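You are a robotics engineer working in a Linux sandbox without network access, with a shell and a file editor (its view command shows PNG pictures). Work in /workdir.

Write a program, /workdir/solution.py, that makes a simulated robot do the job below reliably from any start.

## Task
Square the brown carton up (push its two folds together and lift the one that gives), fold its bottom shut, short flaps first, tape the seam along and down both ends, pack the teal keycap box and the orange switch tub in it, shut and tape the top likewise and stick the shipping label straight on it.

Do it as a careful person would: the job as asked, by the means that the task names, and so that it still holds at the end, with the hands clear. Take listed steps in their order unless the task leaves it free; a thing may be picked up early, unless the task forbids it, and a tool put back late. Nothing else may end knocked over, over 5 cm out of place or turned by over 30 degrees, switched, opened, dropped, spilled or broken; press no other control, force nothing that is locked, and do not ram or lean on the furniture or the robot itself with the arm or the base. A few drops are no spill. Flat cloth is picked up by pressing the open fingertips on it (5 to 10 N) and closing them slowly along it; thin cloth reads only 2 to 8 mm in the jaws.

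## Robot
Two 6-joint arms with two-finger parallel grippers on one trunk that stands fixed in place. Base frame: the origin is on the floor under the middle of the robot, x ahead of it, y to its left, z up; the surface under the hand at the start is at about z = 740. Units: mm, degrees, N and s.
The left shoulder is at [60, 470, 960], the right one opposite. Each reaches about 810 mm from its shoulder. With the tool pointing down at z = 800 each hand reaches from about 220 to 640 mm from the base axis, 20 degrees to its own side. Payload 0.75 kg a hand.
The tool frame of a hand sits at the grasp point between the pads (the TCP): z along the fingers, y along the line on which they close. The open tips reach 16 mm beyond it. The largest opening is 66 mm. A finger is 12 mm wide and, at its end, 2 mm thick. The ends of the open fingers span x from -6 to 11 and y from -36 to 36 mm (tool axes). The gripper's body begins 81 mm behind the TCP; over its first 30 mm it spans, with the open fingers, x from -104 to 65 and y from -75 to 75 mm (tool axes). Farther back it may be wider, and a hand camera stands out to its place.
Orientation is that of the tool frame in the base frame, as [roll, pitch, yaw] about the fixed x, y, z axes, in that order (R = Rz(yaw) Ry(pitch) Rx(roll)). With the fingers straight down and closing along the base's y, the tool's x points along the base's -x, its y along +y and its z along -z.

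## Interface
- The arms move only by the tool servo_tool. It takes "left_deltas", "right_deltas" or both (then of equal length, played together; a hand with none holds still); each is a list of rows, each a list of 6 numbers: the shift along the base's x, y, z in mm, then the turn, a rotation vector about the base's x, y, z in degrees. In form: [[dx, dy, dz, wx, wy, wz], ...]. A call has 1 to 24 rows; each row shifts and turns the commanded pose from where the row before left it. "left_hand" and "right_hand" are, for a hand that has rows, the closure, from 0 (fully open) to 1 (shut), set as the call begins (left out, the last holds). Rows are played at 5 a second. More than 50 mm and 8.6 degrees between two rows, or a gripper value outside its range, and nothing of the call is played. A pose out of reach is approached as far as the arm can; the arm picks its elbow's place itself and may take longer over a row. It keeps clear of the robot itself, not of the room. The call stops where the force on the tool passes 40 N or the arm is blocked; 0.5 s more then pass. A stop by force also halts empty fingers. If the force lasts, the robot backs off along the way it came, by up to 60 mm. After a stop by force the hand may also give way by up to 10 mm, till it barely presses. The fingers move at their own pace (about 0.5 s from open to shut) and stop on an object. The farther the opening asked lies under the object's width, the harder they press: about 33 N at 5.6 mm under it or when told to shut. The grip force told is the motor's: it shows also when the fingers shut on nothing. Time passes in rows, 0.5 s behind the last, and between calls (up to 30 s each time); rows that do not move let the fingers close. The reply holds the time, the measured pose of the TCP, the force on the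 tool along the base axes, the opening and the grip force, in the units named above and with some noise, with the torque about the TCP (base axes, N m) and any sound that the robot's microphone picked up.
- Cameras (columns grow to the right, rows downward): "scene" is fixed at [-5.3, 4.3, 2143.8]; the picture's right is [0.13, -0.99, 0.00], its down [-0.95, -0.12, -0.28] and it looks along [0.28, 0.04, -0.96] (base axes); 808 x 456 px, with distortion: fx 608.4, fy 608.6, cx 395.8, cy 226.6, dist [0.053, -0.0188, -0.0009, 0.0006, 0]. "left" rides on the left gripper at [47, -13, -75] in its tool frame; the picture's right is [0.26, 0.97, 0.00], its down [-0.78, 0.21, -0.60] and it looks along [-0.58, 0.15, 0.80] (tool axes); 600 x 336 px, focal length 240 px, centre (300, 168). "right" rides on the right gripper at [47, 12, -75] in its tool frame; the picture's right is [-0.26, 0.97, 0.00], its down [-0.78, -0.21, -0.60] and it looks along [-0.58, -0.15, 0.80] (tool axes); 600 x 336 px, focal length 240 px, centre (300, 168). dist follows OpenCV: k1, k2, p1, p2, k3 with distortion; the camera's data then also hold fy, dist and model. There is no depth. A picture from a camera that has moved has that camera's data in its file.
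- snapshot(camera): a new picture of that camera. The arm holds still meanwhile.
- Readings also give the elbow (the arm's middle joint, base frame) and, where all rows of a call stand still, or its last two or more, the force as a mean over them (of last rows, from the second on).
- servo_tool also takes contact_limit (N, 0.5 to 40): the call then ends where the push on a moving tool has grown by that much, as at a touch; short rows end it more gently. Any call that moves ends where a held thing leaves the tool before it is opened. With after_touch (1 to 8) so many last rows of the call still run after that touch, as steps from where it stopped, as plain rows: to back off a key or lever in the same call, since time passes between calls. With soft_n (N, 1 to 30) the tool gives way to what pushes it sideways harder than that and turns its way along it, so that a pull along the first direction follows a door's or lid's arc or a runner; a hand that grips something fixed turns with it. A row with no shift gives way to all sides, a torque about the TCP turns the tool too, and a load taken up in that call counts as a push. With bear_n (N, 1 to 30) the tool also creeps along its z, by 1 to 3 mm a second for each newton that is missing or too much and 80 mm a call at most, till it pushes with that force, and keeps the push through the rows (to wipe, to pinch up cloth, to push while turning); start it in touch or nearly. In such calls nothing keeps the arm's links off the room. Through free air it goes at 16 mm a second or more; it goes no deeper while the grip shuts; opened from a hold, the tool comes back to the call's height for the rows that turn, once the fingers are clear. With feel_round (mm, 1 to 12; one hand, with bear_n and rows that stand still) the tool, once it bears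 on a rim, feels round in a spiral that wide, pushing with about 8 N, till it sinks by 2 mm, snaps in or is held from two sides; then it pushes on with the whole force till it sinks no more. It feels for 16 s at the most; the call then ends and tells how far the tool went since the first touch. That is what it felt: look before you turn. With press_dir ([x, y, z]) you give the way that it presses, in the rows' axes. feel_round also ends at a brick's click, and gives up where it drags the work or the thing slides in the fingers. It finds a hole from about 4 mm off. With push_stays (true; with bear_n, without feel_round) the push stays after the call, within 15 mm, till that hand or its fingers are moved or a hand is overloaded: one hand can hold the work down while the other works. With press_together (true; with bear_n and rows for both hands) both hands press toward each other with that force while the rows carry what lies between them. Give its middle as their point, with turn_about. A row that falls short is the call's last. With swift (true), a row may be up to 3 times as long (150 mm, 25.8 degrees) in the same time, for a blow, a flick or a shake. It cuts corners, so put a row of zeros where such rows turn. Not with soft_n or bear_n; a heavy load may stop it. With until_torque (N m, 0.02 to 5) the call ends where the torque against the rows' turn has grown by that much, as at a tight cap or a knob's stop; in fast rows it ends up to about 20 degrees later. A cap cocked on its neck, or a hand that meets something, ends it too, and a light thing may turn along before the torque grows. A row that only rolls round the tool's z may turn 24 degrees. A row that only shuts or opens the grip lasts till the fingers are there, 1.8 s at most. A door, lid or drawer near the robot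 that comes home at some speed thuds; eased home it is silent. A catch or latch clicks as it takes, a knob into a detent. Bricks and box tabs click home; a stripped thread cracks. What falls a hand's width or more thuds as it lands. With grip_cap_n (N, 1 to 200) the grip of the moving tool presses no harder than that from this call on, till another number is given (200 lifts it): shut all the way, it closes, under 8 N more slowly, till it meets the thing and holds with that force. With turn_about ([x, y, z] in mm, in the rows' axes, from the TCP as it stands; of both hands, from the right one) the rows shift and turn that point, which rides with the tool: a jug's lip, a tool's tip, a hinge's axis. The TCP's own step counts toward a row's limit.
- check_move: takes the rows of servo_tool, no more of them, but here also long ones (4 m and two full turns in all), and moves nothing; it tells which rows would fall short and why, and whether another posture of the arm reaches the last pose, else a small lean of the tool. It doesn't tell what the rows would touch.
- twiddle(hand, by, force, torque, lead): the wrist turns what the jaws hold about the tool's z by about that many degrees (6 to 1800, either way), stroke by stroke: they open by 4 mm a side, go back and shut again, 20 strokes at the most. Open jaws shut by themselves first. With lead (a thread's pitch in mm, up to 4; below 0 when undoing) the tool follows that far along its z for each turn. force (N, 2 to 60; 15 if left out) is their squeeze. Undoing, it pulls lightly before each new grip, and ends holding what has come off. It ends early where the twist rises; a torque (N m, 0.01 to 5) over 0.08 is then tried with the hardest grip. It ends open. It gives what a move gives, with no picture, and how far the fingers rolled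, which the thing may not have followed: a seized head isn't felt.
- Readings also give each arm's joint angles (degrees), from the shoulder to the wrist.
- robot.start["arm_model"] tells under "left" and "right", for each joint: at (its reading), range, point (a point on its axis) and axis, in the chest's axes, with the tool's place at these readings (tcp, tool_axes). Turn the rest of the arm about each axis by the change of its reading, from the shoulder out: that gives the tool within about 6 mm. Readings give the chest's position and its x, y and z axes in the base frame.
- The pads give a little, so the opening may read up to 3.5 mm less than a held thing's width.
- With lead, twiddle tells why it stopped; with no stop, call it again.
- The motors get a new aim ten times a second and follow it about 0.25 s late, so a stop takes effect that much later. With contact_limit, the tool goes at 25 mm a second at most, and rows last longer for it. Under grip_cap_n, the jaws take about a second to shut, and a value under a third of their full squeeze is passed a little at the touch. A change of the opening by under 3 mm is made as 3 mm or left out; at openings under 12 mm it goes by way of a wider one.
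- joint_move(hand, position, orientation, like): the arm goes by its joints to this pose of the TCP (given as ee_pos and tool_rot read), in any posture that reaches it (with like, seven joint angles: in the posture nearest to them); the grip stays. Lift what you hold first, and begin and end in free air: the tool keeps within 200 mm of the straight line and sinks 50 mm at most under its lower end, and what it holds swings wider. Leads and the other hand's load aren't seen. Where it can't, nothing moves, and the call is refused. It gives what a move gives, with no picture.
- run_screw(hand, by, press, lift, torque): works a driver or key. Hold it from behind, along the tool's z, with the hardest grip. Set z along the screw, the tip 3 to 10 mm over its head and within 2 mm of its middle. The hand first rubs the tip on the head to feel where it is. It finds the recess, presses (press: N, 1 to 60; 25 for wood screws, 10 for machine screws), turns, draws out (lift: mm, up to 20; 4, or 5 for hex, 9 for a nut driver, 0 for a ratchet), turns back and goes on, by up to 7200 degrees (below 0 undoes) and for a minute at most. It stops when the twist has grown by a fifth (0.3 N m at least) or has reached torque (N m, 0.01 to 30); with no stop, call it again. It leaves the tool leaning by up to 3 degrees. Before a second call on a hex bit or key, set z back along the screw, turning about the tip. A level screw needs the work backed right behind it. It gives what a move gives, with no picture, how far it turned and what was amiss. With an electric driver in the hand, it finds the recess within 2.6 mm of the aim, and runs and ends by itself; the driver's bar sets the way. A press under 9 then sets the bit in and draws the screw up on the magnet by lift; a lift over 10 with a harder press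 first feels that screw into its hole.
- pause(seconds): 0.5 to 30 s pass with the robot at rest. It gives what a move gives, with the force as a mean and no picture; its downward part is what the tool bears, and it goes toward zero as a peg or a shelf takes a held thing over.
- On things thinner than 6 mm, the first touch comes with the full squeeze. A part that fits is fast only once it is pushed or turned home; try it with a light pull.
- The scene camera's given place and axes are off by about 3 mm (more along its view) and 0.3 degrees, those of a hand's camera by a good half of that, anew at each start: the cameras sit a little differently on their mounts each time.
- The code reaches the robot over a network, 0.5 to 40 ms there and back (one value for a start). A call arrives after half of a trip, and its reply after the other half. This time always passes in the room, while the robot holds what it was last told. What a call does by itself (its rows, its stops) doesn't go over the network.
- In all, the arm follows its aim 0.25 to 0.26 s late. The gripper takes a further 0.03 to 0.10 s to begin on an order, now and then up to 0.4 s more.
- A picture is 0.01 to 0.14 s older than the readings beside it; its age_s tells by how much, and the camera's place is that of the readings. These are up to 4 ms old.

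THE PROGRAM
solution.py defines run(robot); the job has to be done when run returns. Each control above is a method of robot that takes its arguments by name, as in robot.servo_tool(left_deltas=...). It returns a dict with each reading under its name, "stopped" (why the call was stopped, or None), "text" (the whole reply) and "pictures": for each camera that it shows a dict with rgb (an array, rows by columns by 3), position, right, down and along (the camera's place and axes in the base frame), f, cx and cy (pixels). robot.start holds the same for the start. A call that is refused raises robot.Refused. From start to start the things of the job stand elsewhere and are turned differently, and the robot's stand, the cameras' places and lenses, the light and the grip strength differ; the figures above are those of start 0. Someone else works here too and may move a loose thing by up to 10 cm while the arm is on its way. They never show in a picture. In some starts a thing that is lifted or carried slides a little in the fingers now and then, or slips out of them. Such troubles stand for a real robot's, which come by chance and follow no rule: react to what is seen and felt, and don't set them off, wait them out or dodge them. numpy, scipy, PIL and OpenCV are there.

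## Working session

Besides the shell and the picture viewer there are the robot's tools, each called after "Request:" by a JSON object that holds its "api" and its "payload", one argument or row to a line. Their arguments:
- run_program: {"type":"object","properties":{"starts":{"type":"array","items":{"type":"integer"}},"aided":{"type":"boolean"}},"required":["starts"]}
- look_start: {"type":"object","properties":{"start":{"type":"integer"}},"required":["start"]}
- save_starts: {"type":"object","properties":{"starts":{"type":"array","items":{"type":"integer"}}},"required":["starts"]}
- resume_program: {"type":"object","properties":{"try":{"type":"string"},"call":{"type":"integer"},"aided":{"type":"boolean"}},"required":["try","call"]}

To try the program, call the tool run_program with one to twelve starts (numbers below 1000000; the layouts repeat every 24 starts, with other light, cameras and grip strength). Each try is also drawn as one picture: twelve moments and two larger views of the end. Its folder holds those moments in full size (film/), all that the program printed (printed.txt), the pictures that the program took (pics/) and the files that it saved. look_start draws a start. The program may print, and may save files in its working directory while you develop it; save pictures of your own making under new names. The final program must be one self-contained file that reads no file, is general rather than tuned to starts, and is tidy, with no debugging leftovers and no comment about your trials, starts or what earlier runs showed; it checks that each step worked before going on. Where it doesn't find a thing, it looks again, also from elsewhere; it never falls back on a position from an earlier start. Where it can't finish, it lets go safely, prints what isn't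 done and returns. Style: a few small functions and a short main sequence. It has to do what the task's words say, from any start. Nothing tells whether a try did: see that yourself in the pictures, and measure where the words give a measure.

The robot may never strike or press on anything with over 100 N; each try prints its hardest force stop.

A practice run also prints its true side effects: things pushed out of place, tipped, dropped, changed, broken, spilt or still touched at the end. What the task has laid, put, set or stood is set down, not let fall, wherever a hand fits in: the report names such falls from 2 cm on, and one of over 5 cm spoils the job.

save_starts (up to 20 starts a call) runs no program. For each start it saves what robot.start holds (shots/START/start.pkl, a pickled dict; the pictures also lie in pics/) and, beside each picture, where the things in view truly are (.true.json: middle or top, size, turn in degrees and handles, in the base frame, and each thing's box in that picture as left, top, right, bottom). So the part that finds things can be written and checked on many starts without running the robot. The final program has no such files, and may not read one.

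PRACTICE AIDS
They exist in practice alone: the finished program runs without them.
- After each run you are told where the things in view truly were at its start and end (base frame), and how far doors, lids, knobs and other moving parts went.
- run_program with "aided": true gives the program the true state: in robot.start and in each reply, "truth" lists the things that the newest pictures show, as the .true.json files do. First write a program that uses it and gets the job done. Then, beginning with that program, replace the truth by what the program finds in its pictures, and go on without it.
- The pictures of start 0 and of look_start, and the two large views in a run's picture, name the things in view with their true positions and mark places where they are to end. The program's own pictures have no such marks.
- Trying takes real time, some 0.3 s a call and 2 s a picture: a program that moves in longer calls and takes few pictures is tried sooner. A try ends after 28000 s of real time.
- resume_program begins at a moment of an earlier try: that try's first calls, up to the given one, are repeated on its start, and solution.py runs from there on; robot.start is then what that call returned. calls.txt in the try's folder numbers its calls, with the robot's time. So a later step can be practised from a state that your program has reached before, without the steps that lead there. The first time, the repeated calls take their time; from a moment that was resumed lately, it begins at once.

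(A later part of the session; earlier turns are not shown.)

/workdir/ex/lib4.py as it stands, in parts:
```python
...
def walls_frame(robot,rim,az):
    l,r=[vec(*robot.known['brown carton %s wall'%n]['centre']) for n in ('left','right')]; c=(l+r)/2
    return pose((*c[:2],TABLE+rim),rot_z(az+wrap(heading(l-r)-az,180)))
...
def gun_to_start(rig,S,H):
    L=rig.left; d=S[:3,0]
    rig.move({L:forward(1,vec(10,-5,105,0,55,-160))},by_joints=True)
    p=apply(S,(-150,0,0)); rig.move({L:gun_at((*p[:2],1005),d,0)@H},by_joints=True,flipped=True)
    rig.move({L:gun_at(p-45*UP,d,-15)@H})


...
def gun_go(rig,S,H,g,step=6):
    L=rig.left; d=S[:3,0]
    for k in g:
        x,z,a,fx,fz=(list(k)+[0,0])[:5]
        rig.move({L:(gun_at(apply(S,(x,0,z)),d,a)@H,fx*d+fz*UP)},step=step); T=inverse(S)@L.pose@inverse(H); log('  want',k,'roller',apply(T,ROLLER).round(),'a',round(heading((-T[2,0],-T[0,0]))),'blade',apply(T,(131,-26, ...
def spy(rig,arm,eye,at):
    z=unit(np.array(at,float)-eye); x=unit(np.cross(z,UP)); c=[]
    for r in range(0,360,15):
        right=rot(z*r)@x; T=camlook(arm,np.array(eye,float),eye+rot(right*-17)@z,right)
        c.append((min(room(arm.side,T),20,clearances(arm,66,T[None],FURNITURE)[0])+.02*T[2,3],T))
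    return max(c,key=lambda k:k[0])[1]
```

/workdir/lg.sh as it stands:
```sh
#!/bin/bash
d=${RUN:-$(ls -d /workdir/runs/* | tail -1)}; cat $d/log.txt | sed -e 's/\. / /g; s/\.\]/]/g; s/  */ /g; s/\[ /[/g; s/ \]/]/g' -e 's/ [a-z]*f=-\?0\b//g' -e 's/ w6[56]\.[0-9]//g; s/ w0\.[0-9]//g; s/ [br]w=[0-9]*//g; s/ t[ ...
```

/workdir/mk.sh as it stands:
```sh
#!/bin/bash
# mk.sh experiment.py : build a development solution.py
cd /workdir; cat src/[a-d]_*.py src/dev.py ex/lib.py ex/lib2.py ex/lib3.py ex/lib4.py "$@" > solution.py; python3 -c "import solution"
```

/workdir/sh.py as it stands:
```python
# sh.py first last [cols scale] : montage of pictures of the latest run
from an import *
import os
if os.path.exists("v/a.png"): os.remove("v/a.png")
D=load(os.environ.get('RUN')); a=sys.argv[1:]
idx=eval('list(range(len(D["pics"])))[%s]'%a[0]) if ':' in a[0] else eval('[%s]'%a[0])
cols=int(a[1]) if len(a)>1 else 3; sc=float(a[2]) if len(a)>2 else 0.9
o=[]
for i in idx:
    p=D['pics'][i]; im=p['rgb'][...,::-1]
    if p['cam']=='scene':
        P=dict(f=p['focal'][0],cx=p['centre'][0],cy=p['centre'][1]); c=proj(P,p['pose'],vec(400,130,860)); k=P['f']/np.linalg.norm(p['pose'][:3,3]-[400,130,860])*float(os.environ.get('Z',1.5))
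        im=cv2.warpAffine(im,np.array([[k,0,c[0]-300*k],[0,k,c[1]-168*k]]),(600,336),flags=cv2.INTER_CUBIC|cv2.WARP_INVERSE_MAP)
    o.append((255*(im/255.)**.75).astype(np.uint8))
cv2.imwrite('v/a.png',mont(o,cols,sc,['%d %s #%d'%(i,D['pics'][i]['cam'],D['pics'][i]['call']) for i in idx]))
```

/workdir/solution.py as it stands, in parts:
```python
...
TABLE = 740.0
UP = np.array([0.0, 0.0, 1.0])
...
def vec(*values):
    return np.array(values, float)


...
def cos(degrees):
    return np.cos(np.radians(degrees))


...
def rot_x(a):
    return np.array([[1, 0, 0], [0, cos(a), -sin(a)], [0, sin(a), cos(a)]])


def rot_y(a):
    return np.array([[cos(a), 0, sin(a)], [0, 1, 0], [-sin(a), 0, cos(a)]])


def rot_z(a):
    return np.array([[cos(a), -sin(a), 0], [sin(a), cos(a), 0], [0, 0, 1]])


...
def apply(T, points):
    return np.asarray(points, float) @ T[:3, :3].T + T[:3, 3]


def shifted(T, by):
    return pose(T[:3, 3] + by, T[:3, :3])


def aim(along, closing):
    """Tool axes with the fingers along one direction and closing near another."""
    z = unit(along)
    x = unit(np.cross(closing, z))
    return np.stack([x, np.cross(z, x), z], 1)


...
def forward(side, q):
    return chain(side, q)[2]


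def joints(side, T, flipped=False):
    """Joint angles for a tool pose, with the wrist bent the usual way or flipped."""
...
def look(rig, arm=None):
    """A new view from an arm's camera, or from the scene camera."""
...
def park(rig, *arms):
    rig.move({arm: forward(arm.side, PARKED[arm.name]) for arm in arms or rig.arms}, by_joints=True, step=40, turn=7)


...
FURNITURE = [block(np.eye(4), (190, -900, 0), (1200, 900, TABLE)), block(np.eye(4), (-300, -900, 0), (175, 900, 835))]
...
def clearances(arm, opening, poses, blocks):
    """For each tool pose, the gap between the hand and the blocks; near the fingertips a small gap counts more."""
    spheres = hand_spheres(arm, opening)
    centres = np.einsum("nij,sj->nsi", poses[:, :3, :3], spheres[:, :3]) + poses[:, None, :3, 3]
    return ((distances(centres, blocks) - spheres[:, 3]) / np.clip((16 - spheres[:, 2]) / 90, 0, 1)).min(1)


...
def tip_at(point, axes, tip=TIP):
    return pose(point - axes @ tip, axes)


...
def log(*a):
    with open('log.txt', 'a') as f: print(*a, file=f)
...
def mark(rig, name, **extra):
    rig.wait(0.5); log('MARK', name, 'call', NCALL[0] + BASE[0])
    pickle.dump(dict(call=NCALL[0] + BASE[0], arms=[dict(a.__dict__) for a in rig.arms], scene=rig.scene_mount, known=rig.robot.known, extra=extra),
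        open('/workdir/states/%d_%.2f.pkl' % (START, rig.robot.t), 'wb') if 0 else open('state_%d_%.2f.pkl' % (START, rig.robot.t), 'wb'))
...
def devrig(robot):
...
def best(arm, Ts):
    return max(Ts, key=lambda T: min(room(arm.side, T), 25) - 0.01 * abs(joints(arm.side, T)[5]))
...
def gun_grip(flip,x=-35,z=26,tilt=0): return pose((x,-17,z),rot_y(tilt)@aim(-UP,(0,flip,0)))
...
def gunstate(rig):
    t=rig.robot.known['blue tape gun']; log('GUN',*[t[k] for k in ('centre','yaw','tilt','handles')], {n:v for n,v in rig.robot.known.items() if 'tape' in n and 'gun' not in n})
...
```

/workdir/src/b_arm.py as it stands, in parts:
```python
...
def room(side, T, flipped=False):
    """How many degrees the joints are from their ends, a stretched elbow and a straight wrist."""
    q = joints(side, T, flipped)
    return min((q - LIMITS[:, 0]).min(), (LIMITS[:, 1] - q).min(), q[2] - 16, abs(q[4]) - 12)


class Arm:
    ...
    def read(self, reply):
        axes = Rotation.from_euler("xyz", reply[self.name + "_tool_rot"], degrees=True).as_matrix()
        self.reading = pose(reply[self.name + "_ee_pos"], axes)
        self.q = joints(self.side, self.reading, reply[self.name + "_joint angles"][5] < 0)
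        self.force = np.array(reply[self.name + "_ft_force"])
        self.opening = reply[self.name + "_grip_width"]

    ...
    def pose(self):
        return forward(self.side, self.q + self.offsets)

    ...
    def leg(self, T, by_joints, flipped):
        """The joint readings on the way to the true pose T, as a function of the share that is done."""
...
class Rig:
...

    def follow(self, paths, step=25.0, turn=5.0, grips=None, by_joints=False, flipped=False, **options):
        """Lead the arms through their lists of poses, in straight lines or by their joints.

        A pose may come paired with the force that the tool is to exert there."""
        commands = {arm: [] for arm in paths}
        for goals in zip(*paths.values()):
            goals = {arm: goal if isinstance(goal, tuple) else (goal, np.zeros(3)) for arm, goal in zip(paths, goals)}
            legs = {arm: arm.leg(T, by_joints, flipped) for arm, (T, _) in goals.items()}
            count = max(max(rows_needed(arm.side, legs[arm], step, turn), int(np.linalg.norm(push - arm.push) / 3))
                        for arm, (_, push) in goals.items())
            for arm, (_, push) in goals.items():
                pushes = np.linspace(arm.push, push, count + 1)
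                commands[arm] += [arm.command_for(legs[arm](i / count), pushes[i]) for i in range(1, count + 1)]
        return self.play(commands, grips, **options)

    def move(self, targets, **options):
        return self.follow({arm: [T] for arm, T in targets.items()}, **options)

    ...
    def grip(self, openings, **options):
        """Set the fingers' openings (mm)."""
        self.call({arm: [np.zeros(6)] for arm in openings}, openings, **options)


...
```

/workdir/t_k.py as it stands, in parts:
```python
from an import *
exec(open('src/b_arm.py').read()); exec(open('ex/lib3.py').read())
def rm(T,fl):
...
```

```bash
cd /workdir; W=110 ./lg.sh | grep -v snap; Z=1.5 python3 sh.py -2: 2 1
```

```text
#2 n12 l p[501 49 1104] e[1 4 2 0 0 0] F[-7 5 1] w21.9 | I[395 13 901] y-155 rbf=89 bbf=88 fbf=88 lbf=89 lw=87
 want (100, 12, 15, 0, -6) roller [102 2 14] a 15 blade [81 3 31]
#3 n14 l p[571 81 1084] e[-1 2 -4 1 1 0] F[-11 4 -4] w21.9 | I[395 13 901] y-155 rbf=89 bbf=88 fbf=88 lbf=89 l
 want (118, 13, 35, 0, 0) roller [117 4 9] a 35 blade [103 4 33]
#4 n14 l p[629 108 1036] e[0 1 -3 1 0 0] F[-13 4 -4] w21.9 | I[395 14 901] y-155 rbf=89 bbf=88 fbf=88 lbf=89 l
 want (130, 0, 55, 0, 0) roller [130 2 -3] a 55 blade [125 2 23]
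#5 n9 l p[639 112 983] e[0 1 -3 1 0 0] F[-12 5 -1] w21.9 | I[395 14 901] y-155 rbf=89 bbf=88 fbf=88 lbf=89 lw=
 want (130, -42, 60, 0, 0) roller [130 3 -45] a 60 blade [127 3 -18]
#6 n2 l p[630 108 981] e[0 1 -5 0 1 0] F[16 -3 -10] w21.9 | ['heard: rip'] I[395 14 901] y-154 rbf=89 bbf=88 f
 want (120, -42, 60, -3, 0) roller [119 3 -45] a 61 blade [116 2 -18]
#7 n0 I[395 14 901] y-154 rbf=89 bbf=88 fbf=88 lbf=89 lw=87 
MARK down call 238
#8 n4 l p[630 107 1004] e[0 0 -6 1 1 0] F[2 2 -11] w21.9 | I[394 14 901] y-154 rbf=89 bbf=88 fbf=88 lbf=89 lw=
 want (120, -18, 60, -3, 0) roller [118 2 -22] a 61 blade [116 2 5]
#9 n5 l p[630 108 984] e[-1 1 1 0 1 0] F[6 1 0] w21.9 | ['heard: rip'] I[394 14 901] y-154 rbf=89 bbf=88 fbf=8
 want (120, -45, 60, -3, 0) roller [118 1 -42] a 61 blade [116 1 -15]
#10 n6 l p[610 99 1002] e[0 2 -3 0 1 0] F[15 -3 -8] w21.9 | I[394 14 901] y-154 rbf=89 bbf=88 fbf=88 lbf=89 lw
 want (120, -45, 50, -3, 0) roller [118 3 -46] a 51 blade [111 3 -19]
#11 n5 l p[591 90 1016] e[0 2 -4 0 1 0] F[15 -4 -9] w21.9 | I[393 14 901] y-154 rbf=89 bbf=88 fbf=88 lbf=89 lw
 want (120, -45, 42, -3, 0) roller [117 3 -46] a 43 blade [106 2 -21]
 want (120, -45, 35, -3, 0) roller [119 3 -45] a 36 blade [105 3 -22]
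#13 n4 l p[557 76 1037] e[2 5 0 0 1 0] F[14 -4 -6] w21.9 | I[392 15 901] y-153 rbf=89 bbf=88 fbf=88 lbf=89 lw=
 want (120, -45, 28, -3, 0) roller [121 4 -44] a 29 blade [104 4 -22]
#14 n5 l p[537 67 1048] e[4 7 5 -1 1 1] F[13 -3 -4] w22.0 | I[392 15 901] y-153 rbf=89 bbf=88 fbf=88 lbf=89 lw
 want (120, -45, 20, -3, 0) roller [124 3 -40] a 21 blade [104 3 -21]
#16 n11 l p[586 88 1032] e[-2 1 -4 1 0 0] F[-11 6 -3] w22.0 | C[358 84 861] y-153 t90 rbf=89 bbf=88 fbf=88 lbf
 want (150, -45, 30) roller [149 5 -49] a 30 blade [133 4 -27]
#17 n16 l p[568 79 1124] e[-1 2 -4 0 0 0] F[1 0 -10] w21.9 | C[358 84 861] y-153 t90 rbf=89 bbf=88 fbf=88 lbf=
 want (160, 40, 20) roller [159 4 36] a 20 blade [139 4 55]
#19 n3 r p[363 -54 975] e[-1 0 0 0 0 0] F[1 -1 -3] | C[358 82 861] y-153 t90 bbf=88 rbf=89 fbf=88 lbf=89 lw=87
#20 n6 r p[427 -190 974] e[0 -1 -2 0 0 0] F[8 6 1] | C[358 82 861] y-153 t90 bbf=88 rbf=89 lbf=89 fbf=88 lw=87
[29.4 71.3 11.4 57.1 110.5 -109.8]
FAILED the right arm does not reach [570 -3 945]
```

View /workdir/v/a.png

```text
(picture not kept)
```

```bash
cd /workdir; W=150 ./lg.sh | grep '^#12'; ls runs | tail -2; ls runs/043_start9 runs/043_start9/film; cat runs/043_start9/printed.txt | head
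```

```text
#12 n4 l p[575 83 1028] e[1 3 -2 0 1 0] F[14 -3 -7] w21.9 | ['heard: snap'] I[393 15 901] y-154 rbf=89 bbf=88 fbf=88 lbf=89 lw=87 
042_start9
043_start9
runs/043_start9:
calls.txt
dump.pkl
film
film.png
log.txt
pics
printed.txt
solution.py
state_9_390.20.pkl

runs/043_start9/film:
00_366s.png
01_366s.png
02_376s.png
03_376s.png
04_396s.png
05_396s.png
06_401s.png
07_401s.png
08_407s.png
09_407s.png
10_410s.png
11_410s.png
```

View /workdir/runs/043_start9/film.png

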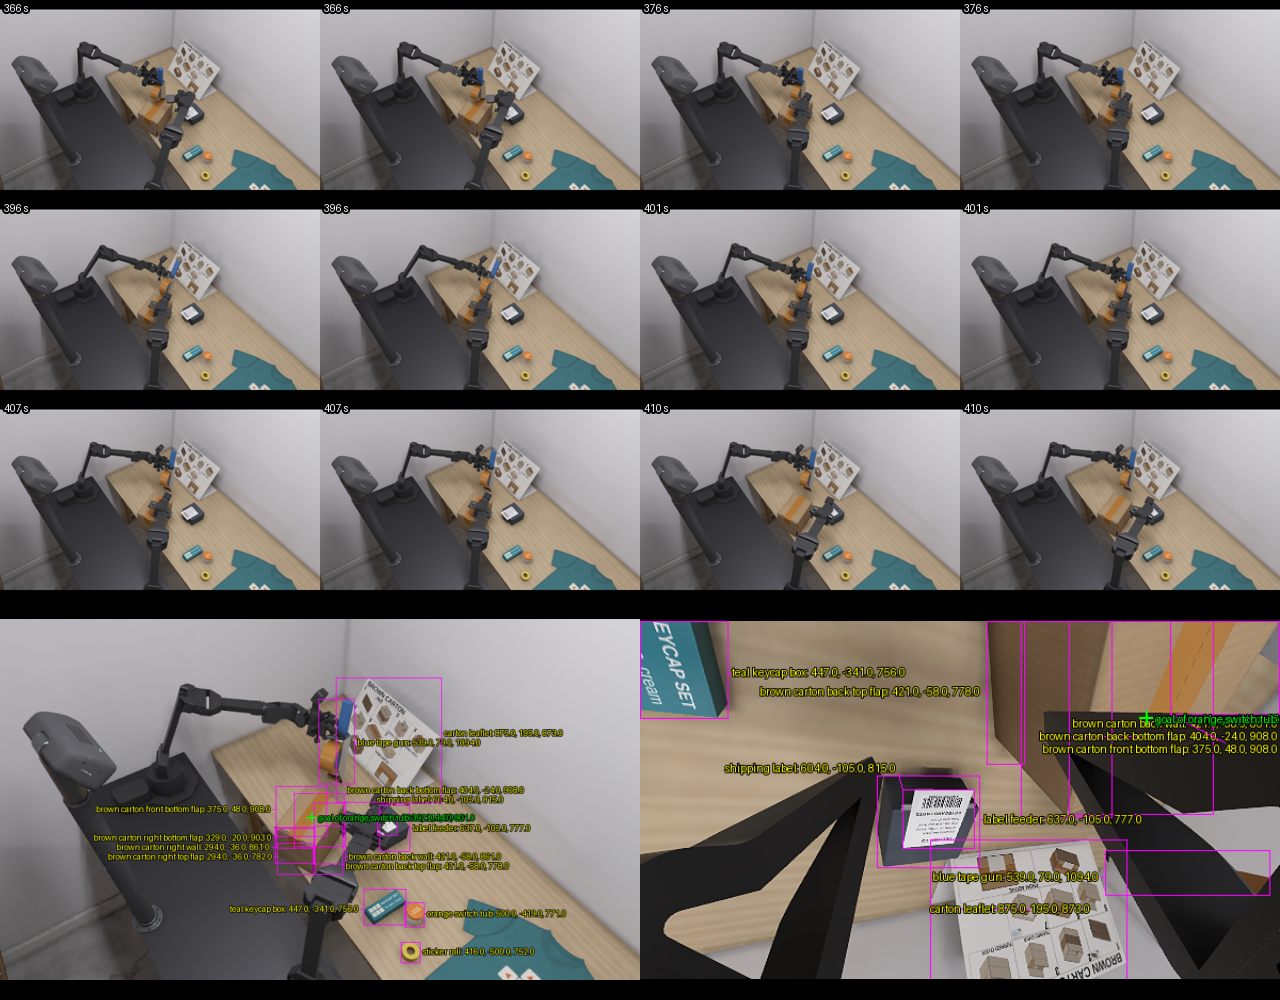

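```bash
cd /workdir; python3 - <<'EOF'
s=open('src/b_arm.py').read()
s=s.replace("by_joints=False, flipped=False, **options):\n        \"\"\"Lead","by_joints=False, flipped=(), **options):\n        \"\"\"Lead")
s=s.replace("arm.leg(T, by_joints, flipped) for arm","arm.leg(T, by_joints, arm in flipped) for arm")
open('src/b_arm.py','w').write(s)
s=open('ex/lib4.py').read()
s=s.replace("flipped=True)","flipped=[L])")
s+='''
def gun_back(rig,T):
    L=rig.left
    rig.move({L:forward(1,vec(10,-5,105,0,55,-160))},by_joints=True)
    rig.move({L:shifted(T,100*UP)},by_joints=True); rig.move({L:shifted(T,15*UP)}); L.load=0; rig.move({L:T},step=5)
    rig.grip({L:50}); rig.move({L:shifted(T,100*UP)}); L.push_at=np.zeros(3)
def turn_over(rig,S,E,squeeze=9):
    """S: rim frame of the upside-down carton; E: where its bottom is to be"""
    depth=62; B=S@pose((0,0,-depth)); end=E@pose((0,0,depth)); best=None
    def at(arm,C,k,way,spin,gap=0):
        A=rot_x(-arm.side*15*cos(k))@aim((0,-arm.side,0),(spin,0,0))
        return C@pose(axes=rot_y(way*k))@tip_at(vec(0,arm.side*(75+gap),0),A.T.T)
    ks=np.arange(0,181,22.5); mid=pose(((B[:3,3]+end[:3,3])/2*[1,1,0])+(TABLE+175)*UP,B[:3,:3])
    for way in (1,-1):
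        plan={}
        for arm in rig.arms:
            c=[]
            for spin in (1,-1):
                Ts=[at(arm,B,0,way,spin,45),at(arm,B,0,way,spin)]+[at(arm,mid,k,way,spin) for k in ks]+[at(arm,end,180,way,spin),at(arm,end,180,way,spin,45)]
                gap=clearances(arm,66,np.array(Ts),FURNITURE).min()
                for fl in (False,True):
                    q=np.array([joints(arm.side,T,fl) for T in Ts]); r=min(room(arm.side,T,fl) for T in Ts); jump=np.abs(np.diff(q,axis=0)).max()
                    log(way,arm.name,spin,fl,round(gap),round(r),round(jump),q[0].round(),q[-1].round())
                    c.append((min(gap,r) if jump<90 else -99,spin,fl))
            plan[arm]=max(c)
        score=min(p[0] for p in plan.values())
        if best is None or score>best[0]: best=(score,way,plan)
    score,way,plan=best; log('turn',score,way,list(plan.values()))
    both=lambda C,k,gap=0,f=0:{a:(at(a,C,k,way,plan[a][1],gap),-a.side*f*B[:3,1]) for a in rig.arms}
    fl=[a for a in rig.arms if plan[a][2]]
    rig.move(both(shifted(B,120*UP),0,50),by_joints=True,flipped=fl,grips={a:66 for a in rig.arms}); rig.move(both(B,0,40)); rig.move(both(B,0,10))
    rig.move(both(B,0),step=5); rig.move(both(B,0,0,squeeze)); look(rig)
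    rig.follow({a:[both(mid,k,0,squeeze)[a] for k in ks] for a in rig.arms},step=15,turn=6,batch=12); look(rig)
    rig.move(both(shifted(end,12*UP),180,0,squeeze),step=15); rig.move(both(shifted(end,-2*UP),180,0,squeeze),step=5)
    rig.move(both(end,180,6),step=5); rig.move(both(end,180,45),step=12); rig.move(both(shifted(end,130*UP),180,55)); look(rig)
'''
open('ex/lib4.py','w').write(s)
EOF
cat > t_g.py <<'EOF'
from solution import *
for side in(1,-1):
    A=rot_x(-side*15)@aim((0,-side,0),(1,0,0)); print(A[:,2].round(2))
EOF
cat > ex/e12.py <<'EOF'
def main(robot):
    rig=devrig(robot); L,R=rig.arms; look(rig)
    S,H=X['S'],X['H']
    gun_go(rig,S,H,[(119,-18,60,-3,0),(119,-62,58,-3,0)]+[(119,-62,a,-3,0) for a in (42,36,30)]+[(150,-62,35),(160,90,10)])
    rig.move({R:shifted(R.pose,60*UP)}); park(rig,R)
    gun_back(rig,pose((480,489,740),rot_z(10))@gun_grip(-1,z=24)); look(rig); gunstate(rig)
    rig.move({L:spy(rig,L,apply(S,(210,90,70)),apply(S,(105,0,-30)))},by_joints=True); look(rig,L)
    park(rig); look(rig); mark(rig,'taped')
    turn_over(rig,walls_frame(robot,170,30),pose((395,10,TABLE),rot_z(27))); park(rig); look(rig); mark(rig,'turned')
EOF
./mk.sh ex/e12.py; python3 t_g.py
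```

```text
[ 0.  -1.   0.3]
[0.  1.  0.3]
```

```bash
cd /workdir; sed -i 's/A=rot_x(-arm.side\*15\*cos(k))/A=rot_x(arm.side*15*cos(k))/; s/A.T.T/A/' ex/lib4.py; sed -i 's/| sed -e/| sed -e "s,snap \\([0-9]\\),PIC \\1," -e/' lg.sh; ./mk.sh ex/e12.py; cat lg.sh
```

```text
#!/bin/bash
d=${RUN:-$(ls -d /workdir/runs/* | tail -1)}; cat $d/log.txt | sed -e "s,snap \([0-9]\),PIC \1," -e 's/\. / /g; s/\.\]/]/g; s/  */ /g; s/\[ /[/g; s/ \]/]/g' -e 's/ [a-z]*f=-\?0\b//g' -e 's/ w6[56]\.[0-9]//g; s/ w0\.[0-9]//g; s/ [br]w=[0-9]*//g; s/ t[0-9]* n/ n/' | cut -c1-${W:-200}
```

Request:
{"api": "resume_program", "payload": {
  "try": "043_start9",
  "call": 238,
  "aided": true
}}

```text
start 9: the program ran to its end; ended at 454 s after 33 calls; force stops 0; side effects: none; picture: runs/044_start9/film.png
truly, at the start (base frame, mm): teal keycap box middle [364.0, -174.0, 756.0], turned 49.0 degrees; brown carton inside top [472.0, 248.0, 818.0], turned -95.0 degrees; orange switch tub middle [513.0, -202.0, 771.0], turned -179.0 degrees; shipping label middle [604.0, -105.0, 815.0], turned -90.0 degrees; brown carton right bottom flap middle [417.0, 72.0, 744.0], turned to -0.0 degrees (shut 90.0, open 0.0); brown carton back bottom flap middle [415.0, 103.0, 751.0], turned to 0.0 degrees (shut 90.0, open 0.0); brown carton front bottom flap middle [428.0, 252.0, 742.0], turned to 0.0 degrees (shut 90.0, open 0.0); brown carton left bottom flap middle [434.0, 282.0, 748.0], turned to 0.0 degrees (shut 90.0, open 0.0); brown carton back wall middle [499.0, 96.0, 751.0], turned to 178.0 degrees (shut 90.0, open 0.0); label feeder middle [637.0, -105.0, 777.0], turned -90.0 degrees; brown carton left wall middle [514.0, 275.0, 748.0], turned to 2.0 degrees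 (shut 90.0, open 0.0); brown carton back top flap middle [583.0, 89.0, 751.0], turned to 0.0 degrees (shut 90.0, open 0.0); brown carton front top flap middle [595.0, 238.0, 742.0], turned to 0.0 degrees (shut 90.0, open 0.0); brown carton left top flap middle [593.0, 269.0, 748.0], turned to 0.0 degrees (shut 90.0, open 0.0)
truly, at the end (base frame, mm): brown carton middle [360.0, 82.0, 861.0], turned -154.0 degrees; teal keycap box middle [447.0, -341.0, 756.0], turned 0.0 degrees; brown carton inside top [393.0, 13.0, 901.0], turned -154.0 degrees; orange switch tub middle [500.0, -419.0, 771.0], turned -179.0 degrees; shipping label middle [604.0, -105.0, 815.0], turned -90.0 degrees; brown carton front bottom flap middle [376.0, 48.0, 908.0], turned to 88.0 degrees (shut 90.0, open 0.0); brown carton left bottom flap middle [452.0, 43.0, 903.0], turned to 89.6 degrees (shut 90.0, open 0.0); brown carton left wall middle [487.0, 58.0, 861.0], turned to 87.4 degrees (shut 90.0, open 0.0); brown carton front top flap middle [360.0, 81.0, 778.0], turned to 1.3 degrees (shut 90.0, open 0.0); brown carton back bottom flap middle [404.0, -25.0, 908.0], turned to 88.3 degrees (shut 90.0, open 0.0); brown carton right bottom flap middle [329.0, -20.0, 903.0], turned to 89.7 degrees (shut 90.0, open 0.0); brown carton left top flap middle [487.0, 58.0, 782.0], turned to 0.0 degrees (shut 90.0, open 0.0); brown carton back wall middle [421.0, -59.0, 861.0], turned to 92.6 degrees (shut 90.0, open 0.0); brown carton right wall middle [294.0, -35.0, 861.0], turned to 87.4 degrees (shut 90.0, open 0.0); brown carton right top flap middle [294.0, -35.0, 782.0], turned to -0.0 degrees (shut 90.0, open 0.0); label feeder middle [637.0, -105.0, 777.0], turned -90.0 degrees
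truly, parts that move: brown carton right bottom flap turns from 90 (shut) to 0 (open) degrees: -0 at the start, -0 to 89.7 on the way, 89.7 at the end; brown carton back bottom flap turns from 90 (shut) to 0 (open) degrees: 0 at the start, 0 to 88.3 on the way, 88.3 at the end; brown carton front bottom flap turns from 90 (shut) to 0 (open) degrees: 0 at the start, 0 to 88.1 on the way, 88 at the end; brown carton left bottom flap turns from 90 (shut) to 0 (open) degrees: 0 at the start, 0 to 89.6 on the way, 89.6 at the end; brown carton back wall turns from 90 (shut) to 0 (open) degrees: 178 at the start, 92.6 to 178 on the way, 92.6 at the end; brown carton left wall turns from 90 (shut) to 0 (open) degrees: 2 at the start, 2 to 87.4 on the way, 87.4 at the end; brown carton back top flap turns from 90 (shut) to 0 (open) degrees: 0 at the start, -0.6 to 0.4 on the way, 0 at the end; brown carton front top flap turns from 90 (shut) to 0 (open) degrees: 0 at the start, 0 to 1.3 on the way, 1.3 at the end
```

```bash
cd /workdir; W=130 ./lg.sh | grep -v PIC; Z=1.5 python3 sh.py 1: 4 0.7
```

```text
#2 n4 l p[629 107 1002] e[0 1 -8 1 1 0] F[3 2 -11] w22.0 | C[361 83 861] y-154 t90 rbf=89 bbf=88 fbf=88 
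 want (119, -18, 60, -3, 0) roller [117 3 -24] a 61 blade [115 2 4]
#3 n7 l p[625 107 970] e[-1 2 -1 0 1 0] F[2 3 0] w22.0 | ['heard: rip'] C[361 83 861] y-154 t90 rbf=89 bbf=88 fbf=88 
 want (119, -62, 58, -3, 0) roller [117 3 -60] a 59 blade [114 3 -33]
#4 n9 l p[590 89 999] e[-1 2 -4 0 1 0] F[14 -3 -6] w22.0 | C[360 83 861] y-154 t90 rbf=89 bbf=88 fbf=88 
 want (119, -62, 42, -3, 0) roller [116 4 -64] a 43 blade [105 3 -39]
#5 n4 l p[579 86 1011] e[3 5 0 -1 2 1] F[15 -3 -6] w22.0 | ['heard: snap'] C[360 83 861] y-154 t90 rbf=89 bbf=88 fbf=88 
 want (119, -62, 36, -3, 0) roller [119 3 -60] a 38 blade [106 3 -36]
#6 n4 l p[566 82 1023] e[7 9 4 -1 1 1] F[14 -1 -5] w22.0 | C[359 83 861] y-154 t90 rbf=89 bbf=88 fbf=88 
 want (119, -62, 30, -3, 0) roller [124 3 -56] a 31 blade [109 3 -34]
#7 n8 l p[600 94 1008] e[-1 1 -4 1 0 0] F[-11 5 -3] w22.0 | C[359 83 861] y-154 t90 rbf=89 bbf=88 fbf=88 
 want (150, -62, 35) roller [150 3 -66] a 35 blade [136 3 -43]
#9 n6 l p[540 65 1178] e[0 1 -2 1 0 0] F[1 1 -10] w22.0 | C[359 83 861] y-154 t90 rbf=89 bbf=88 fbf=88 
 want (160, 90, 10) roller [160 3 88] a 10 blade [137 2 103]
#10 n3 r p[364 -54 986] e[0 1 1 0 0 0] F[0 0 -4] | C[360 82 861] y-154 t90 bbf=88 rbf=89 fbf=88 
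#11 n18 r p[276 -570 1003] e[-1 1 -3 0 0 0] F[4 -1 2] | C[360 82 861] y-154 t90 fbf=88 bbf=88 rbf=89 
#13 n18 l p[464 399 1028] e[-2 1 -3 0 0 0] F[10 -4 -2] w21.9 | C[360 82 861] y-154 t90 fbf=88 bbf=88 
#14 n8 l p[446 466 863] e[-2 0 -1 0 0 0] F[1 -1 -2] w21.9 | C[360 82 861] y-154 t90 fbf=88 
#15 n4 l p[446 467 779] e[-3 0 0 0 0 0] F[2 -1 -2] w21.9 | C[360 82 861] y-154 t90 fbf=88 
#16 n3 l p[447 468 764] e[-1 1 0 0 0 0] F[-1 0 5] w21.9 | C[360 82 861] y-154 t90 
#17 n1 l p[447 466 764] e[-2 0 0 0 0 0] F[-2 -2 6] w49.8 | C[360 82 861] y-154 t90 
#18 n4 l p[448 466 864] e[-1 0 0 0 0 0] F[-1 -1 -4] w50.0 | C[360 82 861] y-154 t90 fbf=88 
GUN [480.0, 499.0, 769.0] 6.0 0 [[389.0, 471.0, 769.0]] {}
#20 n16 l p[510 108 948] e[-1 2 3 0 0 0] F[-14 8 -2] w50.0 | I[393 13 901] y-154 fbf=88 bbf=88 rbf=89 
#22 n19 l p[310 450 1041] e[0 2 -2 1 0 0] F[4 0 4] w50.0 | r p[274 -570 1002] e[-3 2 -4 0 0 0] F[2 -1 0] | C[360 82 861] y-154 t90
#24 n0 C[360 82 861] y-154 t90 fbf=88 
MARK taped call 262
1 left 1 False -30 0 30 [41 27 141 155 65 -175] [42 39 138 159 73 1]
1 left 1 True -30 -4 330 [41 27 141 -25 -65 5] [42 39 138 -21 -73 -179]
1 left -1 False 16 -4 330 [41 28 142 155 66 5] [42 38 138 159 72 -179]
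1 left -1 True 16 0 30 [41 28 142 -25 -66 -175] [42 38 138 -21 -72 1]
1 right 1 False 16 0 336 [21 53 76 76 84 51] [21 61 70 75 85 -130]
1 right 1 True 16 9 27 [21 53 76 -104 -84 -129] [21 61 70 -105 -85 50]
1 right -1 False -30 9 27 [21 53 76 76 84 -129] [21 61 69 75 85 49]
1 right -1 True -30 0 337 [21 53 76 -104 -84 51] [21 61 69 -105 -85 -131]
-1 left 1 False -30 0 330 [41 27 141 155 65 -175] [42 39 138 159 73 1]
-1 left 1 True -30 -4 30 [41 27 141 -25 -65 5] [42 39 138 -21 -73 -179]
-1 left -1 False 16 -4 30 [41 28 142 155 66 5] [42 38 138 159 72 -179]
-1 left -1 True 16 0 330 [41 28 142 -25 -66 -175] [42 38 138 -21 -72 1]
-1 right 1 False 16 9 27 [21 53 76 76 84 51] [21 61 70 75 85 -130]
-1 right 1 True 16 0 337 [21 53 76 -104 -84 -129] [21 61 70 -105 -85 50]
-1 right -1 False -30 0 336 [21 53 76 76 84 -129] [21 61 69 75 85 49]
-1 right -1 True -30 9 27 [21 53 76 -104 -84 51] [21 61 69 -105 -85 -131]
turn -0.4828507456741704 1 [(np.float64(-0.4828507456741704), -1, True), (np.float64(9.306337810532597), 1, True)]
#32 n12 l p[380 210 940] e[27 118 18 84 -96 -25] F[-3 4 2] | r p[516 -267 1015] e[84 -197 93 6 -146 -17] F[-6 -1 3] | C[360 82 861
[45.2 36.7 130.6 160.6 62.9 -175.7]
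FAILED the left arm does not reach [354 90 821]
```

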